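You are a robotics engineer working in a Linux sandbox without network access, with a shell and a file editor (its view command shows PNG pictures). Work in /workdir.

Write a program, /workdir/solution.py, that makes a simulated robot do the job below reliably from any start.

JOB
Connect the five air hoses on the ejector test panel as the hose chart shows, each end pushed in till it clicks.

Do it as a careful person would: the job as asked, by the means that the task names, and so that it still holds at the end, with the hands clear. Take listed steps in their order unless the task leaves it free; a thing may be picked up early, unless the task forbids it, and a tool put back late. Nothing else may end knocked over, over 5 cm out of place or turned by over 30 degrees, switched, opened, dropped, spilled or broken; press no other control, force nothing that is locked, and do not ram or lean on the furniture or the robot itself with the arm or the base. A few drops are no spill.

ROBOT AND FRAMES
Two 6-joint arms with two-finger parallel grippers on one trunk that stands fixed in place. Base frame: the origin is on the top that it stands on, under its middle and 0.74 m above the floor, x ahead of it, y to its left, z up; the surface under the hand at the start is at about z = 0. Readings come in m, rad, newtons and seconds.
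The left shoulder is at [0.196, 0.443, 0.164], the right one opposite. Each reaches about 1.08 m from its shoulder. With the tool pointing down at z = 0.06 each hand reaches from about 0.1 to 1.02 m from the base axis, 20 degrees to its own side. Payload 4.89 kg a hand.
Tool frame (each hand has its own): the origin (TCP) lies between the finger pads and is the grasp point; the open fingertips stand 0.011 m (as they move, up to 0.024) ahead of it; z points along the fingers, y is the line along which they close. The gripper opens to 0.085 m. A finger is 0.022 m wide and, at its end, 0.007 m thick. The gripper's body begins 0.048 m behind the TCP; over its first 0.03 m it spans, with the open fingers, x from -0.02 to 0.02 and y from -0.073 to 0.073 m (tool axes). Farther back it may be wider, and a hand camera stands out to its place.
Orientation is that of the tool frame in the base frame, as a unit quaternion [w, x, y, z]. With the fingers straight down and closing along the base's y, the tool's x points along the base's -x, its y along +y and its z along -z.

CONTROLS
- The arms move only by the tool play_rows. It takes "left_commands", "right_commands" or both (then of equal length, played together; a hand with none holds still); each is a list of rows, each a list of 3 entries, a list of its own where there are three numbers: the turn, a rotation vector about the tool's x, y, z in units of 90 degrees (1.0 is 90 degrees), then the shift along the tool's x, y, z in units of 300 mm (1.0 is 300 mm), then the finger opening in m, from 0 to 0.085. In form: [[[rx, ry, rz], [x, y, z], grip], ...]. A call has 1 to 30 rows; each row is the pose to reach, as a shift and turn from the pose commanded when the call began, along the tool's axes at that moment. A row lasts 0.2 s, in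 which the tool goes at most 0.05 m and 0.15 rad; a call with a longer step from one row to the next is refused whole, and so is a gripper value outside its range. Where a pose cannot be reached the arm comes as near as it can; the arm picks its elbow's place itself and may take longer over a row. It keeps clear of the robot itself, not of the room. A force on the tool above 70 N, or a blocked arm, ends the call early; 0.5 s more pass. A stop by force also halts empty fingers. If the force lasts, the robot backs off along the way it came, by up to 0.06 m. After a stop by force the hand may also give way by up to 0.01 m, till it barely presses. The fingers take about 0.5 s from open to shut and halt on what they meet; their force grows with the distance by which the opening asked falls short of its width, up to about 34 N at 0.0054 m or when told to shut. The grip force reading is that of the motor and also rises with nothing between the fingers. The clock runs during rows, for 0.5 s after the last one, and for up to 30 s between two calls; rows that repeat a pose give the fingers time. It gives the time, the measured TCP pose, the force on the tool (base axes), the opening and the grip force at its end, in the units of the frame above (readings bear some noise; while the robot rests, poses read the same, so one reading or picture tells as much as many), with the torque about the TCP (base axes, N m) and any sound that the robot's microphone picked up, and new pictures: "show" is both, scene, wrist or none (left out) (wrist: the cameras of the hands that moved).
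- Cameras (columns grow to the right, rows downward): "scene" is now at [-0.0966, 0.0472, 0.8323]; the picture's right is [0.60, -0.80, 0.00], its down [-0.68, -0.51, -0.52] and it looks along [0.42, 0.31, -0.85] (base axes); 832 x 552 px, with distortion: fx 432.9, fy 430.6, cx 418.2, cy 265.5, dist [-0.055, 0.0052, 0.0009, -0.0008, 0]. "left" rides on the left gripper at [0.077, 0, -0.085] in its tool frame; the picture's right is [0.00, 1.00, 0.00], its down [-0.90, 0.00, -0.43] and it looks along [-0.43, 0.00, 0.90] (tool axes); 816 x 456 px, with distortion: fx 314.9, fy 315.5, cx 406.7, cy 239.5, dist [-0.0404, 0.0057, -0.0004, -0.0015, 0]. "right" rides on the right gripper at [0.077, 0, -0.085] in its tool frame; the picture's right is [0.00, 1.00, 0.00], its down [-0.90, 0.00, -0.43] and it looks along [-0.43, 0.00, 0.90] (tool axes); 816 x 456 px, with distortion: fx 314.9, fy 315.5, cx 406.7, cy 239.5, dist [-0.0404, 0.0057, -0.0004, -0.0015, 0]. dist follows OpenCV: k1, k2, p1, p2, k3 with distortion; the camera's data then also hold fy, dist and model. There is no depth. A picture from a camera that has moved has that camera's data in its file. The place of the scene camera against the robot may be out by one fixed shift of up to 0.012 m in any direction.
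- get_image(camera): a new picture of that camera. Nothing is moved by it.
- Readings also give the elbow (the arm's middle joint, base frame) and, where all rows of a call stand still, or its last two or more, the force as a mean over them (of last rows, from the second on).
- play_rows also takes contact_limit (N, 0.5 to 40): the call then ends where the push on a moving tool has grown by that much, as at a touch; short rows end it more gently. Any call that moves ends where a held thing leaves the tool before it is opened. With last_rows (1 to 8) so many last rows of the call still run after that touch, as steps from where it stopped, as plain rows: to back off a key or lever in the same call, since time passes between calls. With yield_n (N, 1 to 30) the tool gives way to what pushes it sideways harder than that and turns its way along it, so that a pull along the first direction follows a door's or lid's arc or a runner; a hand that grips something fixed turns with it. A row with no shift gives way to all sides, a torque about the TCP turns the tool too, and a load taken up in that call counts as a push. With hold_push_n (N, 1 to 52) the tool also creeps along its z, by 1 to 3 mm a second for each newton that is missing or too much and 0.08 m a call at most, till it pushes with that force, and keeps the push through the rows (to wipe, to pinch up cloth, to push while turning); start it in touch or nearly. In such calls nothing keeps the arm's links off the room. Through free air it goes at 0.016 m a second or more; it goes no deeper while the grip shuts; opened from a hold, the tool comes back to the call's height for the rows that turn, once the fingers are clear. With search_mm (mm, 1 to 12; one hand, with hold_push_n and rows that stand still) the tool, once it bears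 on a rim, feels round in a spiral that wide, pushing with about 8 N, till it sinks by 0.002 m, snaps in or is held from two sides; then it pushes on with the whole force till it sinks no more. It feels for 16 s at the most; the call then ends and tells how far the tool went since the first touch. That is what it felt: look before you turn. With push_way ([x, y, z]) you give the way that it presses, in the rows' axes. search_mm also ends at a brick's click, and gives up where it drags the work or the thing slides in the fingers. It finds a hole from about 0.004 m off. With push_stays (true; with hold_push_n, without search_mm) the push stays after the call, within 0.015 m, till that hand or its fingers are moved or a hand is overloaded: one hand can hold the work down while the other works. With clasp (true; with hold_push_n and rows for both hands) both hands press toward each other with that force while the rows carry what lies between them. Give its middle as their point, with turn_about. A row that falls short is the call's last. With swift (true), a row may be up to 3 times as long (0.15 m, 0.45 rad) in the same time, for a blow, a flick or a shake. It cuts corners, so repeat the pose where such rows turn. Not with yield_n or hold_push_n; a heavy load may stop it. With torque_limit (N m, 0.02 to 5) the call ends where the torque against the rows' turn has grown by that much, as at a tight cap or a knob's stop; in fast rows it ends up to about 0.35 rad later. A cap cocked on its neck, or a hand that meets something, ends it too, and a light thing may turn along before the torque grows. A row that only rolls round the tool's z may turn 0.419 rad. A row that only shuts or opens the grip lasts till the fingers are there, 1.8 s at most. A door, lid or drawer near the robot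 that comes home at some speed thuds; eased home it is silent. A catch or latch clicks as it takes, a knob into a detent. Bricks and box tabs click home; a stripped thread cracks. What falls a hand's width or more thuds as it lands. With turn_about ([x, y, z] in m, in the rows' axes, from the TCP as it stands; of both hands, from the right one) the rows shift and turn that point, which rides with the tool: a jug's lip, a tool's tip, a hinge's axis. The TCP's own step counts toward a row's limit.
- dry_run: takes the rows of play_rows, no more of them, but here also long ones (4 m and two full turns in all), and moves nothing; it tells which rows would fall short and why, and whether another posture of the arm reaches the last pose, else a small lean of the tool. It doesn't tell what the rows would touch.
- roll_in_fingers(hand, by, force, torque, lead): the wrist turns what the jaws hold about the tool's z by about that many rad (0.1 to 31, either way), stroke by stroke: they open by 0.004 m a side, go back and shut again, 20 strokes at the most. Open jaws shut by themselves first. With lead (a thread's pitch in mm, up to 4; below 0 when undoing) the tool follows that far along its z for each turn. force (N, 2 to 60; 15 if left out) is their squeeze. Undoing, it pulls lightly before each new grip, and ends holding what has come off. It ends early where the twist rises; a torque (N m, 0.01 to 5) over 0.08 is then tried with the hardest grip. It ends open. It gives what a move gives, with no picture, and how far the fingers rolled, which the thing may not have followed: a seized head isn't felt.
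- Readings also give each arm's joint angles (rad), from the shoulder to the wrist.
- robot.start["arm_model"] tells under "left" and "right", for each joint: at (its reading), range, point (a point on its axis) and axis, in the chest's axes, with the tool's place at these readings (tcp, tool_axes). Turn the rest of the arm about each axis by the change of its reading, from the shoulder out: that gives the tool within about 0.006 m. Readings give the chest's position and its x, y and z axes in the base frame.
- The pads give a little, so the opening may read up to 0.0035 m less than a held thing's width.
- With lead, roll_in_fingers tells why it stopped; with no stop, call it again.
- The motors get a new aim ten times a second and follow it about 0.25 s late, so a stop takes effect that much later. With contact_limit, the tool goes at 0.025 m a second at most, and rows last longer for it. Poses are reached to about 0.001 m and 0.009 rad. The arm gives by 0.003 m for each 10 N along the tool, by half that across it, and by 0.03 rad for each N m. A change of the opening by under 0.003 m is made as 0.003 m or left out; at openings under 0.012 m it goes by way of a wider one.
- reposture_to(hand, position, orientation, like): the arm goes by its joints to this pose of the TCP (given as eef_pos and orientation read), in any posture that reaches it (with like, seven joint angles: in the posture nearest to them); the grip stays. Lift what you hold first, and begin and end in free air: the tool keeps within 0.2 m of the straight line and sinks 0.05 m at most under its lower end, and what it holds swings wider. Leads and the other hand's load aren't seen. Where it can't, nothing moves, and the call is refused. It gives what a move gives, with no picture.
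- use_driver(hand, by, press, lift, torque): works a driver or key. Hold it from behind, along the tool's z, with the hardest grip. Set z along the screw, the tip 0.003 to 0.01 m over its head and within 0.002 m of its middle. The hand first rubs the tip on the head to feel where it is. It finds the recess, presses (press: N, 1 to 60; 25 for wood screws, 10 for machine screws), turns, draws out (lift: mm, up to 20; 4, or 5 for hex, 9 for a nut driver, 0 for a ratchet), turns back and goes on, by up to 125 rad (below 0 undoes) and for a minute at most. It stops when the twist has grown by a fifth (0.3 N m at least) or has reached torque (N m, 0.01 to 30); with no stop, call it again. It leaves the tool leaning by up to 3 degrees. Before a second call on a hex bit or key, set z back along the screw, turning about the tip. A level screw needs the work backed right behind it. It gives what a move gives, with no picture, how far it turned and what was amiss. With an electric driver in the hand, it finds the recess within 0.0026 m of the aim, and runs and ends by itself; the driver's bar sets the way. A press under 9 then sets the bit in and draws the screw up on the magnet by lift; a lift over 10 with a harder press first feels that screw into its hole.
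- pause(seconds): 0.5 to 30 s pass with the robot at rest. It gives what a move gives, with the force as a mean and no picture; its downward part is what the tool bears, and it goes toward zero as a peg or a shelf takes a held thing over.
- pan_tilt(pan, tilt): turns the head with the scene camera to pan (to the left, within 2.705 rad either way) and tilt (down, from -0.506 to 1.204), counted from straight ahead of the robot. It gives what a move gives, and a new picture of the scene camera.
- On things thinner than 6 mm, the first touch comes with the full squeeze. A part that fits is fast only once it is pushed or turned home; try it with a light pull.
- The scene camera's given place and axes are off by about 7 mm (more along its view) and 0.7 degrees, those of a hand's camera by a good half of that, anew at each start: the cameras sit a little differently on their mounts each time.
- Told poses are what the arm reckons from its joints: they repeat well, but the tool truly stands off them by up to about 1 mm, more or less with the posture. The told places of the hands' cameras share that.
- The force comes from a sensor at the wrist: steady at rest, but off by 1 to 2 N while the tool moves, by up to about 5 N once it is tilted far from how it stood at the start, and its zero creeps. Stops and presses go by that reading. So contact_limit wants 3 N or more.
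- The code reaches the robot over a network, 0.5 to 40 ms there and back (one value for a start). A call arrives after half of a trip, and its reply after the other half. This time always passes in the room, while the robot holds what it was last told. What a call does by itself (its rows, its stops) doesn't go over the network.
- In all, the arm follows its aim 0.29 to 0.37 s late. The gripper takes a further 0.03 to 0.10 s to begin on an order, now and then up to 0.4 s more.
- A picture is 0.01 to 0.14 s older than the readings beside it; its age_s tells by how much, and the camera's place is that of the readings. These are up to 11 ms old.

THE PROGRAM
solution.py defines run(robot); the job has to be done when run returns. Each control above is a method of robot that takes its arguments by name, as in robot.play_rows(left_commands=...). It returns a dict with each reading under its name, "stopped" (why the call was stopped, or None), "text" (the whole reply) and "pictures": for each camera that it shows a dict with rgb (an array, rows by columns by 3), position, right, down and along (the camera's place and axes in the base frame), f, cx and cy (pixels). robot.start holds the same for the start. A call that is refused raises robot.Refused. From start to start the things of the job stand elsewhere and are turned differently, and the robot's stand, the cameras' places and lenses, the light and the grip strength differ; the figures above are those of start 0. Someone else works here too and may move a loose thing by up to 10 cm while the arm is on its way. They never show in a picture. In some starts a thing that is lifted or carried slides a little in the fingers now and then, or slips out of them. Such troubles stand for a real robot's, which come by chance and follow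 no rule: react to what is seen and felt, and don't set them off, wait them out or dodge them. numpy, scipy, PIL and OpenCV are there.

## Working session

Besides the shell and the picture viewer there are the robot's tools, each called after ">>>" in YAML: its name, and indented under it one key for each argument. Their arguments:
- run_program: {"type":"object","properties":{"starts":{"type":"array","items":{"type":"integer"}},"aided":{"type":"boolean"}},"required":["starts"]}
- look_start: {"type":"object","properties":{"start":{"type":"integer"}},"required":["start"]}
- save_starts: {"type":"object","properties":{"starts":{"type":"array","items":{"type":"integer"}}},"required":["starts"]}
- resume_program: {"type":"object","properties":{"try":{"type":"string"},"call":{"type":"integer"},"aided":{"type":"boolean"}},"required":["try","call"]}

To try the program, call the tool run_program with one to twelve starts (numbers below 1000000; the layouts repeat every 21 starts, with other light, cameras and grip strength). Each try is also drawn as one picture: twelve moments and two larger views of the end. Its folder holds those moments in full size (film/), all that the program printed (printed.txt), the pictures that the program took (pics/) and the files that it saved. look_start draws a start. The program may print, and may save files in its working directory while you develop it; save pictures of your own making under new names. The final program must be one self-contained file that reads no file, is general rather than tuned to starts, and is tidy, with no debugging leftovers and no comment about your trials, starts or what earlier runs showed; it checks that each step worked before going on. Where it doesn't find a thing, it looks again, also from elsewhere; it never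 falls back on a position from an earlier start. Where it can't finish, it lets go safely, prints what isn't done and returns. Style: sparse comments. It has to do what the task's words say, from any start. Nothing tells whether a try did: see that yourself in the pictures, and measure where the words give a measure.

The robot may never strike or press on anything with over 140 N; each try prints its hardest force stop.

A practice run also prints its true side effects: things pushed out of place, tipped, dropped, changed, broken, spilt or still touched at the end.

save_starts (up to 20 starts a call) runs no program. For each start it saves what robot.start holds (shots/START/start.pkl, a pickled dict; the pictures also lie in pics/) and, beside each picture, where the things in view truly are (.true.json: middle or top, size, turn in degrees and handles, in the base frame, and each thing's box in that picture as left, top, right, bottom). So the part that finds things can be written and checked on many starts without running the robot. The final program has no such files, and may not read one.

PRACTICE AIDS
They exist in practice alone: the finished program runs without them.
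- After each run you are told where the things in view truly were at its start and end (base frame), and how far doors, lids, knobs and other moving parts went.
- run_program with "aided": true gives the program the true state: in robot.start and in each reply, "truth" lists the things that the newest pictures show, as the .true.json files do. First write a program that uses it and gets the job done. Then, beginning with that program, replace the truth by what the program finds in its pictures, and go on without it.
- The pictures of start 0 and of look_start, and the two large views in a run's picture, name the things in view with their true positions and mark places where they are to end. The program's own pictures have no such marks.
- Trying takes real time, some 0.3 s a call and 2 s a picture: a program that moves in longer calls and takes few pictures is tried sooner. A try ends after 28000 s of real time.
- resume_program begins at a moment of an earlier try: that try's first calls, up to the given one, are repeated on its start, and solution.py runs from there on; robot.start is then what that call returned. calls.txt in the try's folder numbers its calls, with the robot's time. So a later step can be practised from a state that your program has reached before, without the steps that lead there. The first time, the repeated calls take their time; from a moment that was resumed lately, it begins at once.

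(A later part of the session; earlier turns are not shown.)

View /workdir/runs/065_start4220/film.png

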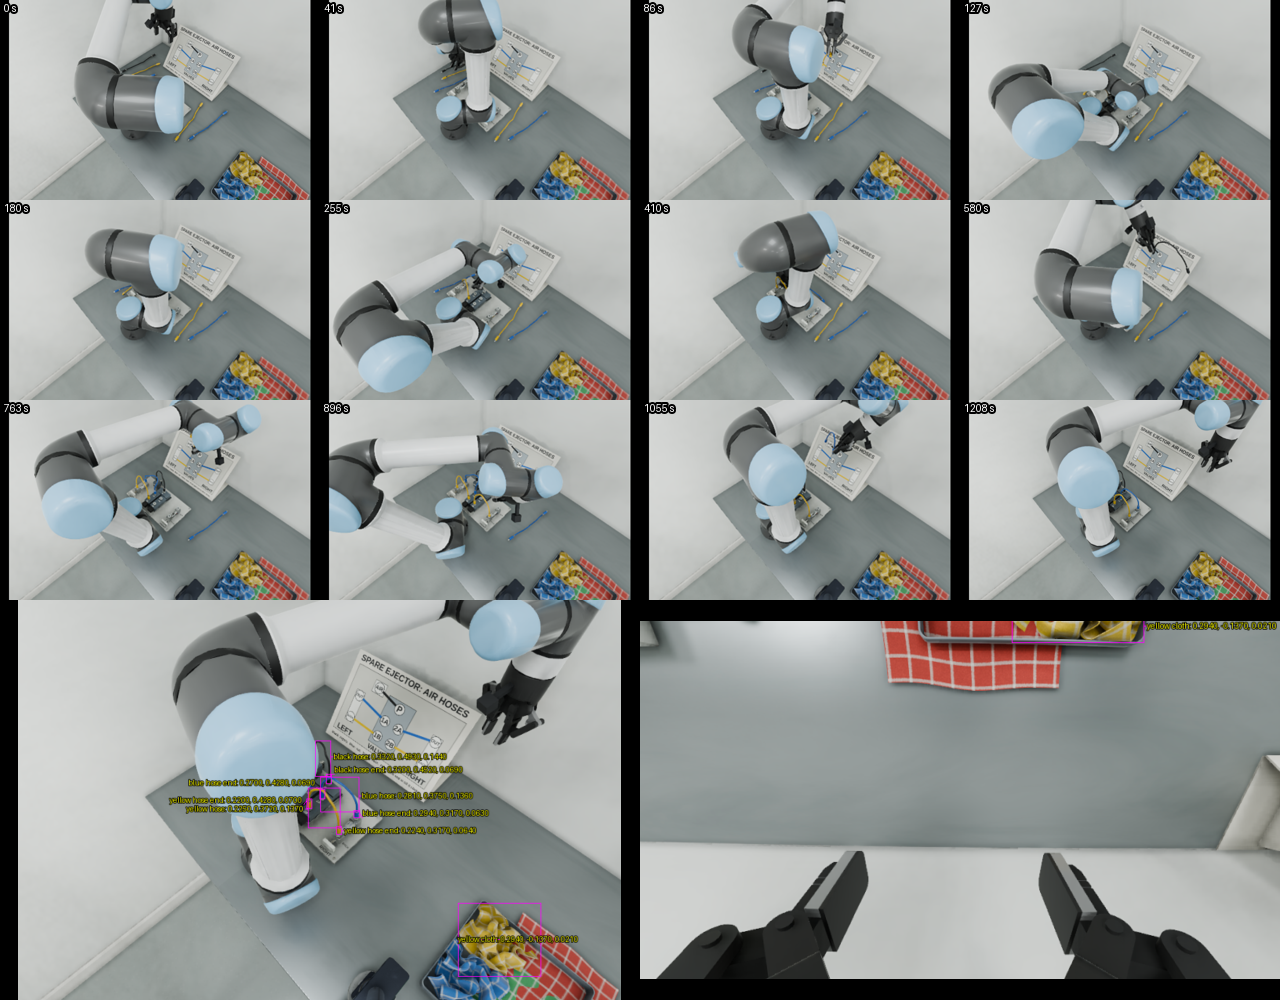

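```bash
cd /workdir; cat > dev/last.py <<'E'
import sys,glob,cv2,numpy as np
ims=[]
for d in sorted(glob.glob(f'/workdir/runs/{sys.argv[1]}_*')):
    f=sorted(glob.glob(d+'/pics/*left.png'))[-int(sys.argv[2]) if len(sys.argv)>2 else -1]
    im=cv2.imread(f)[0:400,130:690]
    cv2.putText(im,d.split('start')[-1],(5,22),0,0.8,(0,0,255),2); ims.append(cv2.resize(im,(490,350),interpolation=cv2.INTER_AREA))
while len(ims)%4: ims.append(0*ims[0])
cv2.imwrite('/workdir/dev/m1.png',np.vstack([np.hstack(ims[i:i+4]) for i in range(0,len(ims),4)]))
E
python dev/last.py 065 2
```

```text
(no output)
```

View /workdir/dev/m1.png

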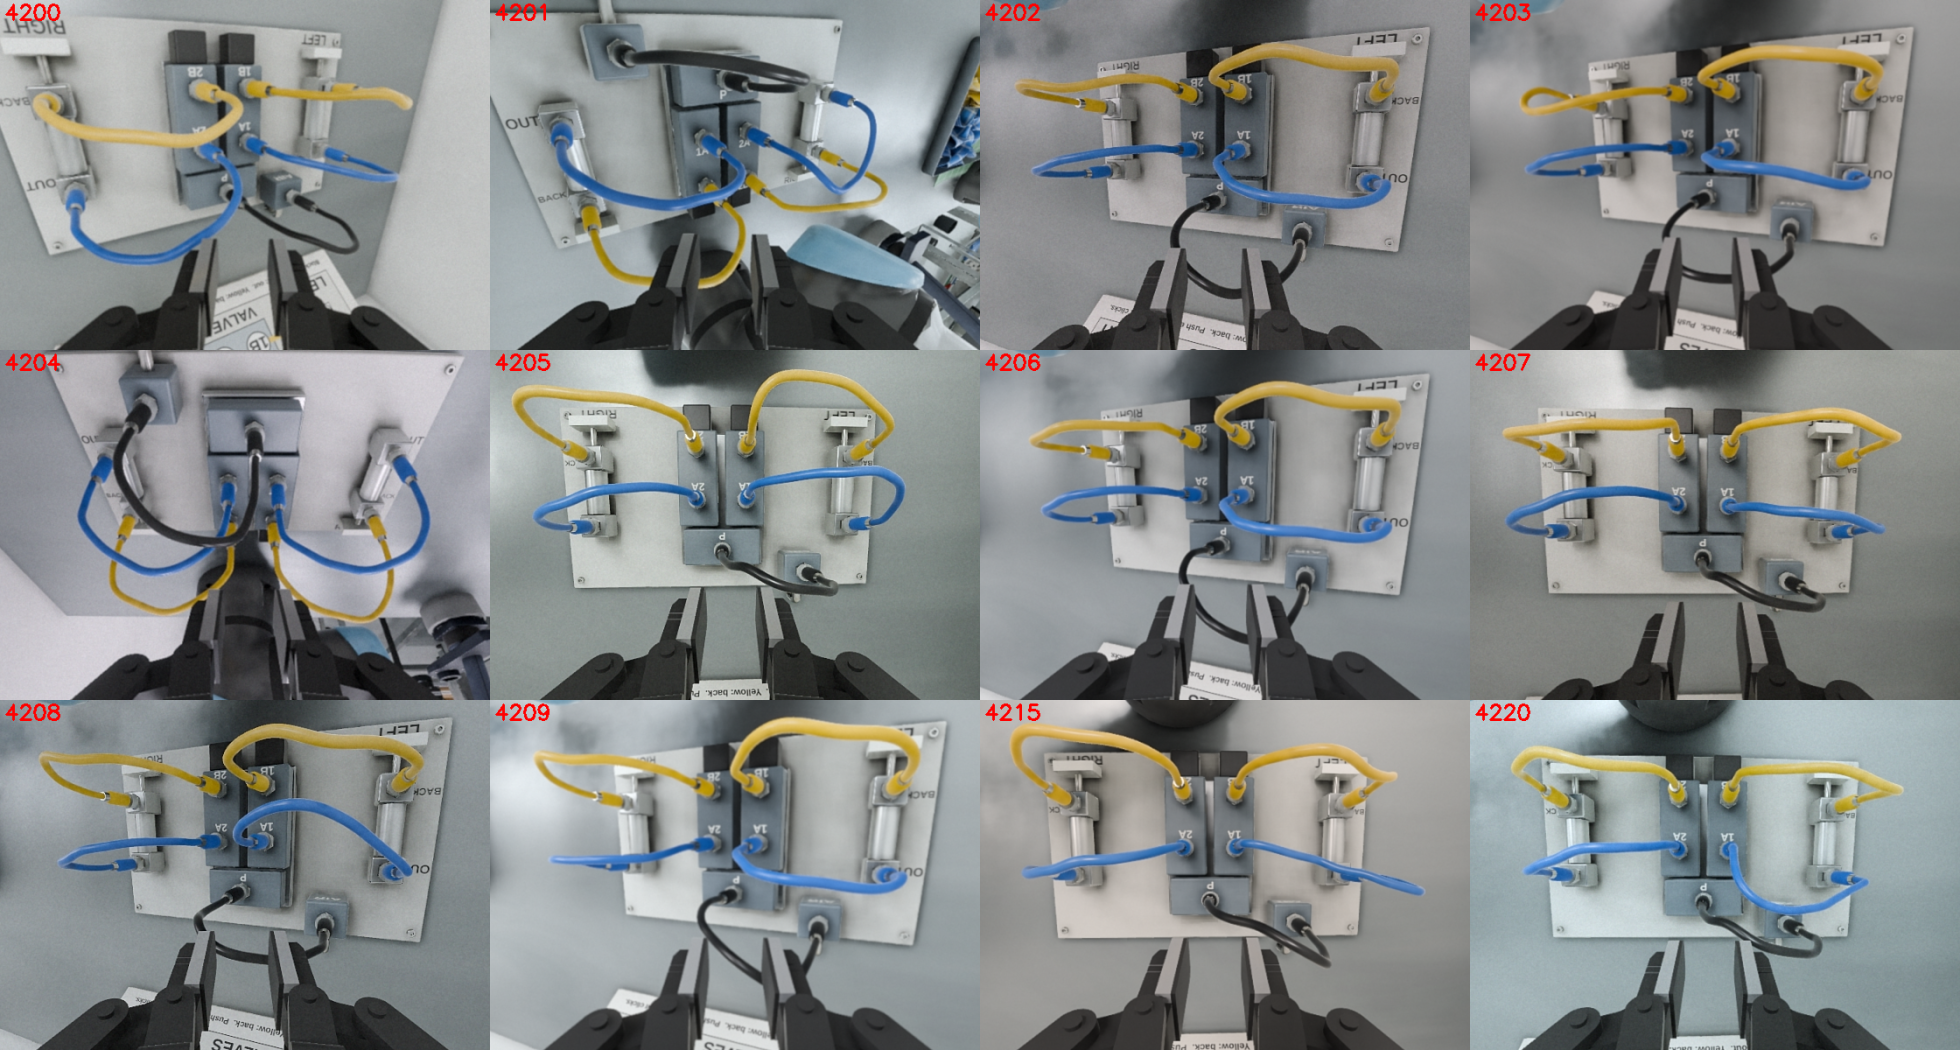

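```bash
cd /workdir; sed -n '100,104p' runs/065_start4208/calls.txt | cut -c1-250; grep -c thud runs/065*/calls.txt | head -3; grep -o "stopped[^,]*" runs/065*/calls.txt | cut -c1-100 | sort | uniq -c | head
```

```text
100 189.8 s play_rows
101 191.1 s play_rows
102 192.4 s play_rows
103 193.7 s play_rows
104 194.8 s play_rows
runs/065_start4200/calls.txt:0
runs/065_start4201/calls.txt:0
runs/065_start4202/calls.txt:0
```

>>> run_program:
  starts: [4210,4211,4212,4213,4214,4216,4217,4218,4219]

```text
start 4210: the program ran to its end; ended at 1075 s after 559 calls; force stops 0; side effects: none; picture: runs/066_start4210/film.png
truly, at the start (base frame, m): black hose middle [0.502, 0.662, 0.007]; black hose end middle [0.372, 0.63, 0.007], turned -70.0 degrees; black hose end middle [0.634, 0.69, 0.007], turned -81.0 degrees; blue hose middle [0.326, 0.672, 0.004]; blue hose end middle [0.451, 0.624, 0.007], turned -114.0 degrees; yellow hose middle [0.327, 0.613, 0.004]; yellow hose end middle [0.456, 0.574, 0.007], turned -108.0 degrees; blue hose middle [0.345, 0.128, 0.004]; blue hose end middle [0.211, 0.131, 0.006], turned -90.0 degrees; blue hose end middle [0.48, 0.131, 0.006], turned -90.0 degrees; yellow hose middle [0.404, 0.166, 0.004]; yellow hose end middle [0.273, 0.195, 0.007], turned -101.0 degrees; yellow hose end middle [0.536, 0.142, 0.007], turned -101.0 degrees; hose chart middle [0.642, 0.402, 0.133], turned -90.0 degrees; yellow cloth middle [0.344, -0.187, 0.021], its own corners [[0.382, -0.146, 0.055], [0.292, -0.112, 0.03], [0.294, -0.246, 0.005], [0.382, -0.28, 0.014]], 29% lying open
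truly, at the end (base frame, m): black hose middle [0.387, 0.444, 0.144]; black hose end middle [0.393, 0.488, 0.073], turned -69.0 degrees; black hose end middle [0.37, 0.402, 0.069], turned 92.0 degrees; blue hose middle [0.329, 0.483, 0.137]; blue hose end middle [0.344, 0.538, 0.064], turned -152.0 degrees; blue hose end middle [0.32, 0.427, 0.069], turned -146.0 degrees; yellow hose middle [0.277, 0.483, 0.137]; yellow hose end middle [0.27, 0.426, 0.069], turned -9.0 degrees; yellow hose end middle [0.275, 0.537, 0.064], turned 15.0 degrees; blue hose middle [0.318, 0.331, 0.132]; blue hose end middle [0.345, 0.269, 0.063], turned 165.0 degrees; blue hose end middle [0.32, 0.379, 0.07], turned -79.0 degrees; yellow hose middle [0.281, 0.326, 0.135]; yellow hose end middle [0.27, 0.379, 0.069], turned -28.0 degrees; yellow hose end middle [0.276, 0.268, 0.063], turned 83.0 degrees; yellow cloth middle [0.344, -0.187, 0.021], its own corners [[0.382, -0.146, 0.055], [0.292, -0.112, 0.03], [0.294, -0.246, 0.005], [0.382, -0.28, 0.014]], 29% lying open
the yellow end clicked in 1B
the yellow end clicked in LEFT BACK
the yellow end clicked in 2B
the yellow end clicked in RIGHT BACK
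the blue end clicked in LEFT OUT
the blue end clicked in 1A
the blue end clicked in RIGHT OUT
the blue end clicked in 2A
the black end clicked in AIR
the black end clicked in P
all five hoses are connected

start 4211: the program ran to its end; ended at 1097 s after 559 calls; force stops 0; side effects: none; picture: runs/066_start4211/film.png
truly, at the start (base frame, m): black hose middle [0.285, 0.745, 0.004]; black hose end middle [0.153, 0.766, 0.007], turned -98.0 degrees; black hose end middle [0.419, 0.729, 0.007], turned -98.0 degrees; blue hose middle [0.28, 0.666, 0.004]; blue hose end middle [0.147, 0.649, 0.006], turned -81.0 degrees; blue hose end middle [0.413, 0.689, 0.006], turned -81.0 degrees; yellow hose middle [0.338, 0.615, 0.004]; yellow hose end middle [0.206, 0.589, 0.007], turned -78.0 degrees; yellow hose end middle [0.469, 0.647, 0.007], turned -78.0 degrees; blue hose middle [0.318, 0.084, 0.004]; blue hose end middle [0.185, 0.104, 0.006], turned -97.0 degrees; blue hose end middle [0.452, 0.071, 0.006], turned -97.0 degrees; yellow hose middle [0.296, 0.184, 0.004]; yellow hose end middle [0.163, 0.206, 0.007], turned -98.0 degrees; yellow hose end middle [0.429, 0.167, 0.007], turned -98.0 degrees; yellow cloth middle [0.344, -0.187, 0.021], its own corners [[0.382, -0.146, 0.055], [0.292, -0.112, 0.03], [0.294, -0.246, 0.005], [0.382, -0.28, 0.014]], 29% lying open
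truly, at the end (base frame, m): black hose middle [0.388, 0.443, 0.143]; black hose end middle [0.394, 0.488, 0.074], turned -151.0 degrees; black hose end middle [0.369, 0.403, 0.069], turned -28.0 degrees; blue hose middle [0.327, 0.33, 0.134]; blue hose end middle [0.32, 0.38, 0.069], turned 151.0 degrees; blue hose end middle [0.345, 0.268, 0.063], turned -148.0 degrees; yellow hose middle [0.27, 0.483, 0.137]; yellow hose end middle [0.275, 0.538, 0.063], turned -143.0 degrees; yellow hose end middle [0.27, 0.426, 0.07], turned -176.0 degrees; blue hose middle [0.334, 0.482, 0.136]; blue hose end middle [0.345, 0.537, 0.063], turned -5.0 degrees; blue hose end middle [0.321, 0.426, 0.069], turned -149.0 degrees; yellow hose middle [0.271, 0.324, 0.137]; yellow hose end middle [0.271, 0.379, 0.069], turned 78.0 degrees; yellow hose end middle [0.274, 0.267, 0.063], turned 157.0 degrees; yellow cloth middle [0.344, -0.187, 0.021], its own corners [[0.382, -0.146, 0.055], [0.292, -0.112, 0.03], [0.294, -0.246, 0.005], [0.382, -0.28, 0.014]], 29% lying open
the yellow end clicked in 1B
the yellow end clicked in LEFT BACK
the yellow end clicked in RIGHT BACK
the yellow end clicked in 2B
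the blue end clicked in 2A
the blue end clicked in RIGHT OUT
the blue end clicked in LEFT OUT
the blue end clicked in 1A
the black end clicked in P
the black end clicked in AIR
all five hoses are connected

start 4212: the program ran to its end; ended at 1118 s after 584 calls; force stops 0; side effects: none; picture: runs/066_start4212/film.png
truly, at the start (base frame, m): black hose middle [0.292, 0.742, 0.004]; black hose end middle [0.157, 0.744, 0.007], turned -90.0 degrees; black hose end middle [0.426, 0.745, 0.007], turned -90.0 degrees; blue hose middle [0.233, 0.633, 0.005]; blue hose end middle [0.1, 0.621, 0.007], turned -81.0 degrees; blue hose end middle [0.368, 0.639, 0.007], turned -89.0 degrees; yellow hose middle [0.33, 0.658, 0.004]; yellow hose end middle [0.196, 0.657, 0.006], turned -89.0 degrees; yellow hose end middle [0.464, 0.666, 0.006], turned -87.0 degrees; blue hose middle [0.401, 0.124, 0.004]; blue hose end middle [0.268, 0.105, 0.006], turned -81.0 degrees; blue hose end middle [0.533, 0.149, 0.006], turned -81.0 degrees; yellow hose middle [0.306, 0.18, 0.004]; yellow hose end middle [0.175, 0.21, 0.007], turned -102.0 degrees; yellow hose end middle [0.438, 0.155, 0.007], turned -102.0 degrees; yellow cloth middle [0.344, -0.187, 0.021], its own corners [[0.382, -0.146, 0.055], [0.292, -0.112, 0.03], [0.294, -0.246, 0.005], [0.382, -0.28, 0.014]], 29% lying open
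truly, at the end (base frame, m): black hose middle [0.38, 0.444, 0.144]; black hose end middle [0.393, 0.488, 0.074], turned -153.0 degrees; black hose end middle [0.37, 0.402, 0.069], turned 153.0 degrees; blue hose middle [0.33, 0.322, 0.137]; blue hose end middle [0.32, 0.379, 0.07], turned 160.0 degrees; blue hose end middle [0.345, 0.268, 0.063], turned -155.0 degrees; yellow hose middle [0.27, 0.32, 0.136]; yellow hose end middle [0.275, 0.267, 0.063], turned 51.0 degrees; yellow hose end middle [0.27, 0.379, 0.069], turned -80.0 degrees; blue hose middle [0.322, 0.48, 0.135]; blue hose end middle [0.343, 0.538, 0.064], turned -9.0 degrees; blue hose end middle [0.32, 0.426, 0.069], turned -156.0 degrees; yellow hose middle [0.273, 0.483, 0.137]; yellow hose end middle [0.27, 0.426, 0.07], turned 70.0 degrees; yellow hose end middle [0.275, 0.538, 0.064], turned -15.0 degrees; yellow cloth middle [0.344, -0.187, 0.021], its own corners [[0.382, -0.146, 0.055], [0.292, -0.112, 0.03], [0.294, -0.246, 0.005], [0.382, -0.28, 0.014]], 29% lying open
the yellow end clicked in 2B
the yellow end clicked in RIGHT BACK
the yellow end clicked in 1B
the yellow end clicked in LEFT BACK
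the blue end clicked in 2A
the blue end clicked in RIGHT OUT
the blue end clicked in LEFT OUT
the blue end clicked in 1A
the black end clicked in AIR
the black end clicked in P
all five hoses are connected

start 4213: the program ran to its end; ended at 1099 s after 551 calls; force stops 0; side effects: none; picture: runs/066_start4213/film.png
truly, at the start (base frame, m): black hose middle [0.282, 0.698, 0.004]; black hose end middle [0.147, 0.696, 0.007], turned -88.0 degrees; black hose end middle [0.416, 0.705, 0.007], turned -88.0 degrees; blue hose middle [0.364, 0.61, 0.004]; blue hose end middle [0.232, 0.637, 0.006], turned -100.0 degrees; blue hose end middle [0.496, 0.59, 0.006], turned -100.0 degrees; yellow hose middle [0.425, 0.686, 0.004]; yellow hose end middle [0.298, 0.643, 0.007], turned -70.0 degrees; yellow hose end middle [0.551, 0.734, 0.007], turned -70.0 degrees; blue hose middle [0.444, 0.139, 0.004]; blue hose end middle [0.31, 0.13, 0.007], turned -87.0 degrees; blue hose end middle [0.576, 0.164, 0.007], turned -78.0 degrees; yellow hose middle [0.386, 0.142, 0.007]; yellow hose end middle [0.253, 0.158, 0.006], turned -94.0 degrees; yellow hose end middle [0.519, 0.125, 0.007], turned -100.0 degrees; yellow cloth middle [0.344, -0.187, 0.021], its own corners [[0.382, -0.146, 0.055], [0.292, -0.112, 0.03], [0.294, -0.246, 0.005], [0.382, -0.28, 0.014]], 29% lying open
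truly, at the end (base frame, m): black hose middle [0.387, 0.444, 0.143]; black hose end middle [0.394, 0.488, 0.073], turned -144.0 degrees; black hose end middle [0.369, 0.403, 0.069], turned -22.0 degrees; blue hose middle [0.328, 0.322, 0.136]; blue hose end middle [0.32, 0.379, 0.069], turned 147.0 degrees; blue hose end middle [0.345, 0.268, 0.063], turned -122.0 degrees; yellow hose middle [0.275, 0.321, 0.137]; yellow hose end middle [0.275, 0.267, 0.063], turned 36.0 degrees; yellow hose end middle [0.27, 0.379, 0.07], turned -23.0 degrees; blue hose middle [0.332, 0.481, 0.136]; blue hose end middle [0.344, 0.537, 0.063], turned -8.0 degrees; blue hose end middle [0.321, 0.426, 0.069], turned -144.0 degrees; yellow hose middle [0.275, 0.482, 0.137]; yellow hose end middle [0.27, 0.426, 0.069], turned 57.0 degrees; yellow hose end middle [0.275, 0.538, 0.063], turned -25.0 degrees; yellow cloth middle [0.344, -0.187, 0.021], its own corners [[0.382, -0.146, 0.055], [0.292, -0.112, 0.03], [0.294, -0.246, 0.005], [0.382, -0.28, 0.014]], 29% lying open
the yellow end clicked in 2B
the yellow end clicked in RIGHT BACK
the yellow end clicked in 1B
the yellow end clicked in LEFT BACK
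the blue end clicked in 2A
the blue end clicked in RIGHT OUT
the blue end clicked in LEFT OUT
the blue end clicked in 1A
the black end clicked in P
the black end clicked in AIR
all five hoses are connected

start 4214: the program ran to its end; ended at 1123 s after 583 calls; force stops 0; side effects: none; picture: runs/066_start4214/film.png
truly, at the start (base frame, m): black hose middle [0.378, 0.789, 0.004]; black hose end middle [0.247, 0.815, 0.007], turned -100.0 degrees; black hose end middle [0.511, 0.768, 0.007], turned -100.0 degrees; blue hose middle [0.293, 0.678, 0.004]; blue hose end middle [0.159, 0.67, 0.006], turned -85.0 degrees; blue hose end middle [0.427, 0.693, 0.006], turned -85.0 degrees; yellow hose middle [0.291, 0.744, 0.004]; yellow hose end middle [0.157, 0.745, 0.007], turned -89.0 degrees; yellow hose end middle [0.425, 0.748, 0.007], turned -89.0 degrees; blue hose middle [0.298, 0.136, 0.004]; blue hose end middle [0.164, 0.144, 0.006], turned -92.0 degrees; blue hose end middle [0.432, 0.134, 0.006], turned -92.0 degrees; yellow hose middle [0.359, 0.227, 0.004]; yellow hose end middle [0.226, 0.207, 0.007], turned -80.0 degrees; yellow hose end middle [0.49, 0.253, 0.007], turned -80.0 degrees; yellow cloth middle [0.344, -0.137, 0.021], its own corners [[0.382, -0.096, 0.055], [0.292, -0.062, 0.03], [0.294, -0.196, 0.005], [0.382, -0.23, 0.014]], 29% lying open
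truly, at the end (base frame, m): black hose middle [0.385, 0.492, 0.144]; black hose end middle [0.37, 0.452, 0.069], turned 64.0 degrees; black hose end middle [0.392, 0.538, 0.073], turned -11.0 degrees; blue hose middle [0.339, 0.529, 0.135]; blue hose end middle [0.345, 0.588, 0.063], turned -128.0 degrees; blue hose end middle [0.319, 0.477, 0.069], turned 1.0 degrees; yellow hose middle [0.268, 0.535, 0.136]; yellow hose end middle [0.275, 0.588, 0.063], turned -114.0 degrees; yellow hose end middle [0.271, 0.476, 0.069], turned -159.0 degrees; blue hose middle [0.337, 0.372, 0.136]; blue hose end middle [0.344, 0.317, 0.063], turned -41.0 degrees; blue hose end middle [0.32, 0.429, 0.069], turned -41.0 degrees; yellow hose middle [0.276, 0.371, 0.137]; yellow hose end middle [0.274, 0.317, 0.064], turned -38.0 degrees; yellow hose end middle [0.27, 0.429, 0.069], turned -85.0 degrees; yellow cloth middle [0.344, -0.137, 0.021], its own corners [[0.382, -0.096, 0.055], [0.292, -0.062, 0.03], [0.294, -0.196, 0.005], [0.382, -0.23, 0.014]], 29% lying open
the yellow end clicked in 1B
the yellow end clicked in LEFT BACK
the yellow end clicked in RIGHT BACK
the yellow end clicked in 2B
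the blue end clicked in 1A
the blue end clicked in LEFT OUT
the blue end clicked in RIGHT OUT
the blue end clicked in 2A
the black end clicked in AIR
the black end clicked in P
all five hoses are connected

start 4216: the program ran to its end; ended at 1101 s after 576 calls; force stops 0; side effects: none; picture: runs/066_start4216/film.png
truly, at the start (base frame, m): black hose middle [0.468, 0.693, 0.004]; black hose end middle [0.334, 0.688, 0.007], turned -88.0 degrees; black hose end middle [0.601, 0.712, 0.007], turned -81.0 degrees; blue hose middle [0.27, 0.645, 0.004]; blue hose end middle [0.142, 0.684, 0.007], turned -104.0 degrees; blue hose end middle [0.4, 0.609, 0.007], turned -109.0 degrees; yellow hose middle [0.398, 0.707, 0.004]; yellow hose end middle [0.265, 0.691, 0.006], turned -84.0 degrees; yellow hose end middle [0.529, 0.736, 0.006], turned -77.0 degrees; blue hose middle [0.325, 0.101, 0.004]; blue hose end middle [0.196, 0.065, 0.006], turned -73.0 degrees; blue hose end middle [0.453, 0.144, 0.006], turned -73.0 degrees; yellow hose middle [0.378, 0.187, 0.004]; yellow hose end middle [0.248, 0.155, 0.007], turned -75.0 degrees; yellow cloth middle [0.344, -0.187, 0.021], its own corners [[0.382, -0.146, 0.055], [0.292, -0.112, 0.03], [0.294, -0.246, 0.005], [0.382, -0.28, 0.014]], 29% lying open
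truly, at the end (base frame, m): black hose middle [0.389, 0.442, 0.143]; black hose end middle [0.394, 0.488, 0.073], turned -142.0 degrees; black hose end middle [0.369, 0.403, 0.069], turned -32.0 degrees; blue hose middle [0.329, 0.483, 0.137]; blue hose end middle [0.344, 0.538, 0.064], turned -175.0 degrees; blue hose end middle [0.32, 0.427, 0.069], turned -124.0 degrees; yellow hose middle [0.268, 0.323, 0.136]; yellow hose end middle [0.27, 0.38, 0.07], turned 146.0 degrees; yellow hose end middle [0.275, 0.268, 0.063], turned -135.0 degrees; blue hose middle [0.329, 0.335, 0.133]; blue hose end middle [0.321, 0.38, 0.069], turned 51.0 degrees; blue hose end middle [0.344, 0.268, 0.064], turned 170.0 degrees; yellow hose middle [0.271, 0.482, 0.137]; yellow hose end middle [0.275, 0.538, 0.063], turned 178.0 degrees; yellow hose end middle [0.271, 0.426, 0.069], turned -99.0 degrees; yellow cloth middle [0.344, -0.187, 0.021], its own corners [[0.382, -0.146, 0.055], [0.292, -0.112, 0.03], [0.294, -0.246, 0.005], [0.382, -0.28, 0.014]], 29% lying open
the yellow end clicked in 2B
the yellow end clicked in RIGHT BACK
the yellow end clicked in 1B
the yellow end is not where it was seen
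the yellow end clicked in LEFT BACK
the blue end clicked in LEFT OUT
the blue end clicked in 1A
the blue end clicked in RIGHT OUT
the blue end clicked in 2A
the black end clicked in P
the black end clicked in AIR
all five hoses are connected

start 4217: the program ran to its end; ended at 1136 s after 562 calls; force stops 0; side effects: none; picture: runs/066_start4217/film.png
truly, at the start (base frame, m): black hose middle [0.384, 0.683, 0.004]; black hose end middle [0.25, 0.697, 0.007], turned -95.0 degrees; black hose end middle [0.518, 0.676, 0.007], turned -94.0 degrees; blue hose middle [0.318, 0.552, 0.004]; blue hose end middle [0.184, 0.56, 0.006], turned -92.0 degrees; blue hose end middle [0.453, 0.55, 0.006], turned -92.0 degrees; yellow hose middle [0.32, 0.657, 0.004]; yellow hose end middle [0.189, 0.683, 0.007], turned -100.0 degrees; yellow hose end middle [0.453, 0.637, 0.007], turned -100.0 degrees; blue hose middle [0.355, 0.039, 0.004]; blue hose end middle [0.222, 0.02, 0.006], turned -81.0 degrees; blue hose end middle [0.487, 0.064, 0.006], turned -81.0 degrees; yellow hose middle [0.351, 0.146, 0.004]; yellow hose end middle [0.219, 0.12, 0.007], turned -78.0 degrees; yellow cloth middle [0.344, -0.237, 0.021], its own corners [[0.382, -0.196, 0.055], [0.292, -0.162, 0.03], [0.294, -0.296, 0.005], [0.382, -0.33, 0.014]], 29% lying open
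truly, at the end (base frame, m): black hose middle [0.386, 0.395, 0.144]; black hose end middle [0.394, 0.438, 0.073], turned -158.0 degrees; black hose end middle [0.369, 0.353, 0.07], turned -17.0 degrees; blue hose middle [0.327, 0.277, 0.136]; blue hose end middle [0.344, 0.219, 0.064], turned 149.0 degrees; blue hose end middle [0.321, 0.329, 0.069], turned -16.0 degrees; yellow hose middle [0.274, 0.272, 0.137]; yellow hose end middle [0.275, 0.218, 0.064], turned 33.0 degrees; yellow hose end middle [0.27, 0.329, 0.069], turned -48.0 degrees; blue hose middle [0.331, 0.433, 0.137]; blue hose end middle [0.32, 0.376, 0.07], turned 60.0 degrees; blue hose end middle [0.345, 0.487, 0.063], turned -53.0 degrees; yellow hose middle [0.266, 0.425, 0.134]; yellow hose end middle [0.274, 0.487, 0.064], turned 16.0 degrees; yellow hose end middle [0.271, 0.376, 0.069], turned -107.0 degrees; yellow cloth middle [0.344, -0.237, 0.021], its own corners [[0.382, -0.196, 0.055], [0.292, -0.162, 0.03], [0.294, -0.296, 0.005], [0.382, -0.33, 0.014]], 29% lying open
the yellow end clicked in 2B
the yellow end clicked in RIGHT BACK
the yellow end clicked in LEFT BACK
the yellow end clicked in 1B
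the blue end clicked in RIGHT OUT
the blue end clicked in 2A
the blue end clicked in 1A
the blue end clicked in LEFT OUT
the black end clicked in P
the black end clicked in AIR
all five hoses are connected

start 4218: the program ran to its end; ended at 1165 s after 580 calls; force stops 0; side effects: none; picture: runs/066_start4218/film.png
truly, at the start (base frame, m): black hose middle [0.453, 0.71, 0.004]; black hose end middle [0.319, 0.721, 0.007], turned -93.0 degrees; black hose end middle [0.587, 0.705, 0.007], turned -93.0 degrees; blue hose middle [0.292, 0.641, 0.008]; blue hose end middle [0.163, 0.681, 0.006], turned -105.0 degrees; blue hose end middle [0.422, 0.607, 0.006], turned -106.0 degrees; yellow hose middle [0.301, 0.621, 0.004]; yellow hose end middle [0.175, 0.574, 0.007], turned -71.0 degrees; yellow hose end middle [0.42, 0.682, 0.007], turned -62.0 degrees; blue hose middle [0.29, 0.169, 0.004]; blue hose end middle [0.158, 0.143, 0.006], turned -79.0 degrees; blue hose end middle [0.42, 0.203, 0.006], turned -77.0 degrees; yellow hose middle [0.391, 0.151, 0.006]; yellow hose end middle [0.26, 0.184, 0.007], turned -103.0 degrees; yellow hose end middle [0.522, 0.124, 0.006], turned -102.0 degrees; yellow cloth middle [0.344, -0.187, 0.021], its own corners [[0.382, -0.146, 0.055], [0.292, -0.112, 0.03], [0.294, -0.246, 0.005], [0.382, -0.28, 0.014]], 29% lying open
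truly, at the end (base frame, m): black hose middle [0.383, 0.441, 0.143]; black hose end middle [0.37, 0.402, 0.069], turned 61.0 degrees; black hose end middle [0.393, 0.488, 0.073], turned -25.0 degrees; blue hose middle [0.332, 0.321, 0.137]; blue hose end middle [0.344, 0.268, 0.064], turned 152.0 degrees; blue hose end middle [0.321, 0.378, 0.069], turned -22.0 degrees; yellow hose middle [0.275, 0.322, 0.137]; yellow hose end middle [0.275, 0.267, 0.063], turned 19.0 degrees; yellow hose end middle [0.27, 0.379, 0.07], turned -16.0 degrees; blue hose middle [0.332, 0.481, 0.136]; blue hose end middle [0.344, 0.537, 0.063], turned -7.0 degrees; blue hose end middle [0.321, 0.426, 0.069], turned -133.0 degrees; yellow hose middle [0.27, 0.483, 0.137]; yellow hose end middle [0.275, 0.537, 0.063], turned 179.0 degrees; yellow hose end middle [0.271, 0.427, 0.069], turned -120.0 degrees; yellow cloth middle [0.344, -0.187, 0.021], its own corners [[0.382, -0.146, 0.055], [0.292, -0.112, 0.03], [0.294, -0.246, 0.005], [0.382, -0.28, 0.014]], 29% lying open
the yellow end clicked in 2B
the yellow end clicked in RIGHT BACK
the yellow end clicked in 1B
the yellow end clicked in LEFT BACK
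the blue end clicked in RIGHT OUT
the blue end clicked in 2A
the blue end clicked in LEFT OUT
the blue end clicked in 1A
the black end clicked in AIR
the black end clicked in P
all five hoses are connected

start 4219: the program ran to its end; ended at 1087 s after 540 calls; force stops 0; side effects: none; picture: runs/066_start4219/film.png
truly, at the start (base frame, m): black hose middle [0.312, 0.604, 0.007]; black hose end middle [0.188, 0.553, 0.007], turned 109.0 degrees; black hose end middle [0.438, 0.65, 0.006], turned 112.0 degrees; blue hose middle [0.301, 0.569, 0.004]; blue hose end middle [0.174, 0.612, 0.006], turned -107.0 degrees; blue hose end middle [0.431, 0.534, 0.006], turned -106.0 degrees; yellow hose middle [0.355, 0.66, 0.004]; yellow hose end middle [0.22, 0.663, 0.006], turned -90.0 degrees; yellow hose end middle [0.489, 0.661, 0.006], turned -92.0 degrees; blue hose middle [0.303, 0.103, 0.007]; blue hose end middle [0.197, 0.184, 0.006], turned -128.0 degrees; blue hose end middle [0.421, 0.039, 0.006], turned -118.0 degrees; yellow hose middle [0.281, 0.1, 0.004]; yellow hose end middle [0.152, 0.062, 0.007], turned -73.0 degrees; yellow hose end middle [0.407, 0.145, 0.007], turned -71.0 degrees; yellow cloth middle [0.344, -0.237, 0.021], its own corners [[0.382, -0.196, 0.055], [0.292, -0.162, 0.03], [0.294, -0.296, 0.005], [0.382, -0.33, 0.014]], 29% lying open
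truly, at the end (base frame, m): black hose middle [0.378, 0.393, 0.144]; black hose end middle [0.393, 0.438, 0.074], turned 161.0 degrees; black hose end middle [0.37, 0.353, 0.07], turned -131.0 degrees; blue hose middle [0.338, 0.273, 0.136]; blue hose end middle [0.345, 0.217, 0.063], turned -49.0 degrees; blue hose end middle [0.32, 0.328, 0.07], turned 22.0 degrees; yellow hose middle [0.27, 0.272, 0.137]; yellow hose end middle [0.275, 0.218, 0.063], turned 51.0 degrees; yellow hose end middle [0.271, 0.329, 0.069], turned -89.0 degrees; blue hose middle [0.321, 0.424, 0.135]; blue hose end middle [0.343, 0.486, 0.064], turned 78.0 degrees; blue hose end middle [0.321, 0.376, 0.07], turned -159.0 degrees; yellow hose middle [0.267, 0.425, 0.134]; yellow hose end middle [0.274, 0.487, 0.063], turned 8.0 degrees; yellow hose end middle [0.271, 0.377, 0.07], turned -96.0 degrees; yellow cloth middle [0.344, -0.237, 0.021], its own corners [[0.382, -0.196, 0.055], [0.292, -0.162, 0.03], [0.294, -0.296, 0.005], [0.382, -0.33, 0.014]], 29% lying open
the yellow end clicked in 2B
the yellow end clicked in RIGHT BACK
the yellow end clicked in LEFT BACK
the yellow end clicked in 1B
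the blue end clicked in RIGHT OUT
the blue end clicked in 2A
the blue end clicked in LEFT OUT
the blue end clicked in 1A
the black end clicked in AIR
the black end clicked in P
all five hoses are connected
```

```bash
cd /workdir; python dev/last.py 066 2; python - <<'E'
import cv2
im=cv2.imread('/workdir/dev/m1.png'); cv2.imwrite('/workdir/dev/m1.png',cv2.resize(im,None,fx=0.7,fy=0.7,interpolation=cv2.INTER_AREA))
E
cmp solution.py dev/final_b.py && echo same; grep -n "#" solution.py | cut -c1-130; grep -nE "open\(|pickle|truth|imwrite" solution.py
```

```text
same
19:# The panel's frame lies on the table under port P, x toward the chart.
31:# Places along a hose end, from its middle toward its tip.
97:# ---------------------------------------------------------------- the left arm
190:# ---------------------------------------------------------------- the room
192:# Boxes in the panel's frame: x from, x to, y from, y to, top.
329:# ---------------------------------------------------------------- moving
432:# ---------------------------------------------------------------- pictures
624:# ---------------------------------------------------------------- finding hoses
735:        # The unknowns: a shift, a tilt, and how far each picture's blur swells the outline.
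867:# ---------------------------------------------------------------- planning
869:# How an end lies in the hand: its centre in the tool's frame, and its lean from the tool's z.
1043:        # The swing round the pivot is unrolled to three quarters of a turn each way.
1067:        # A hose stays free of twist if its end turns twice as far as it swings.
1186:# ---------------------------------------------------------------- measuring what is held
1260:    # The near part of the hose already bends toward the same side.
1264:    # Far to the side only the middle of the hose is in the picture.
1273:# ---------------------------------------------------------------- the job
1343:                # A hose that has slipped off again leaves no load.
```

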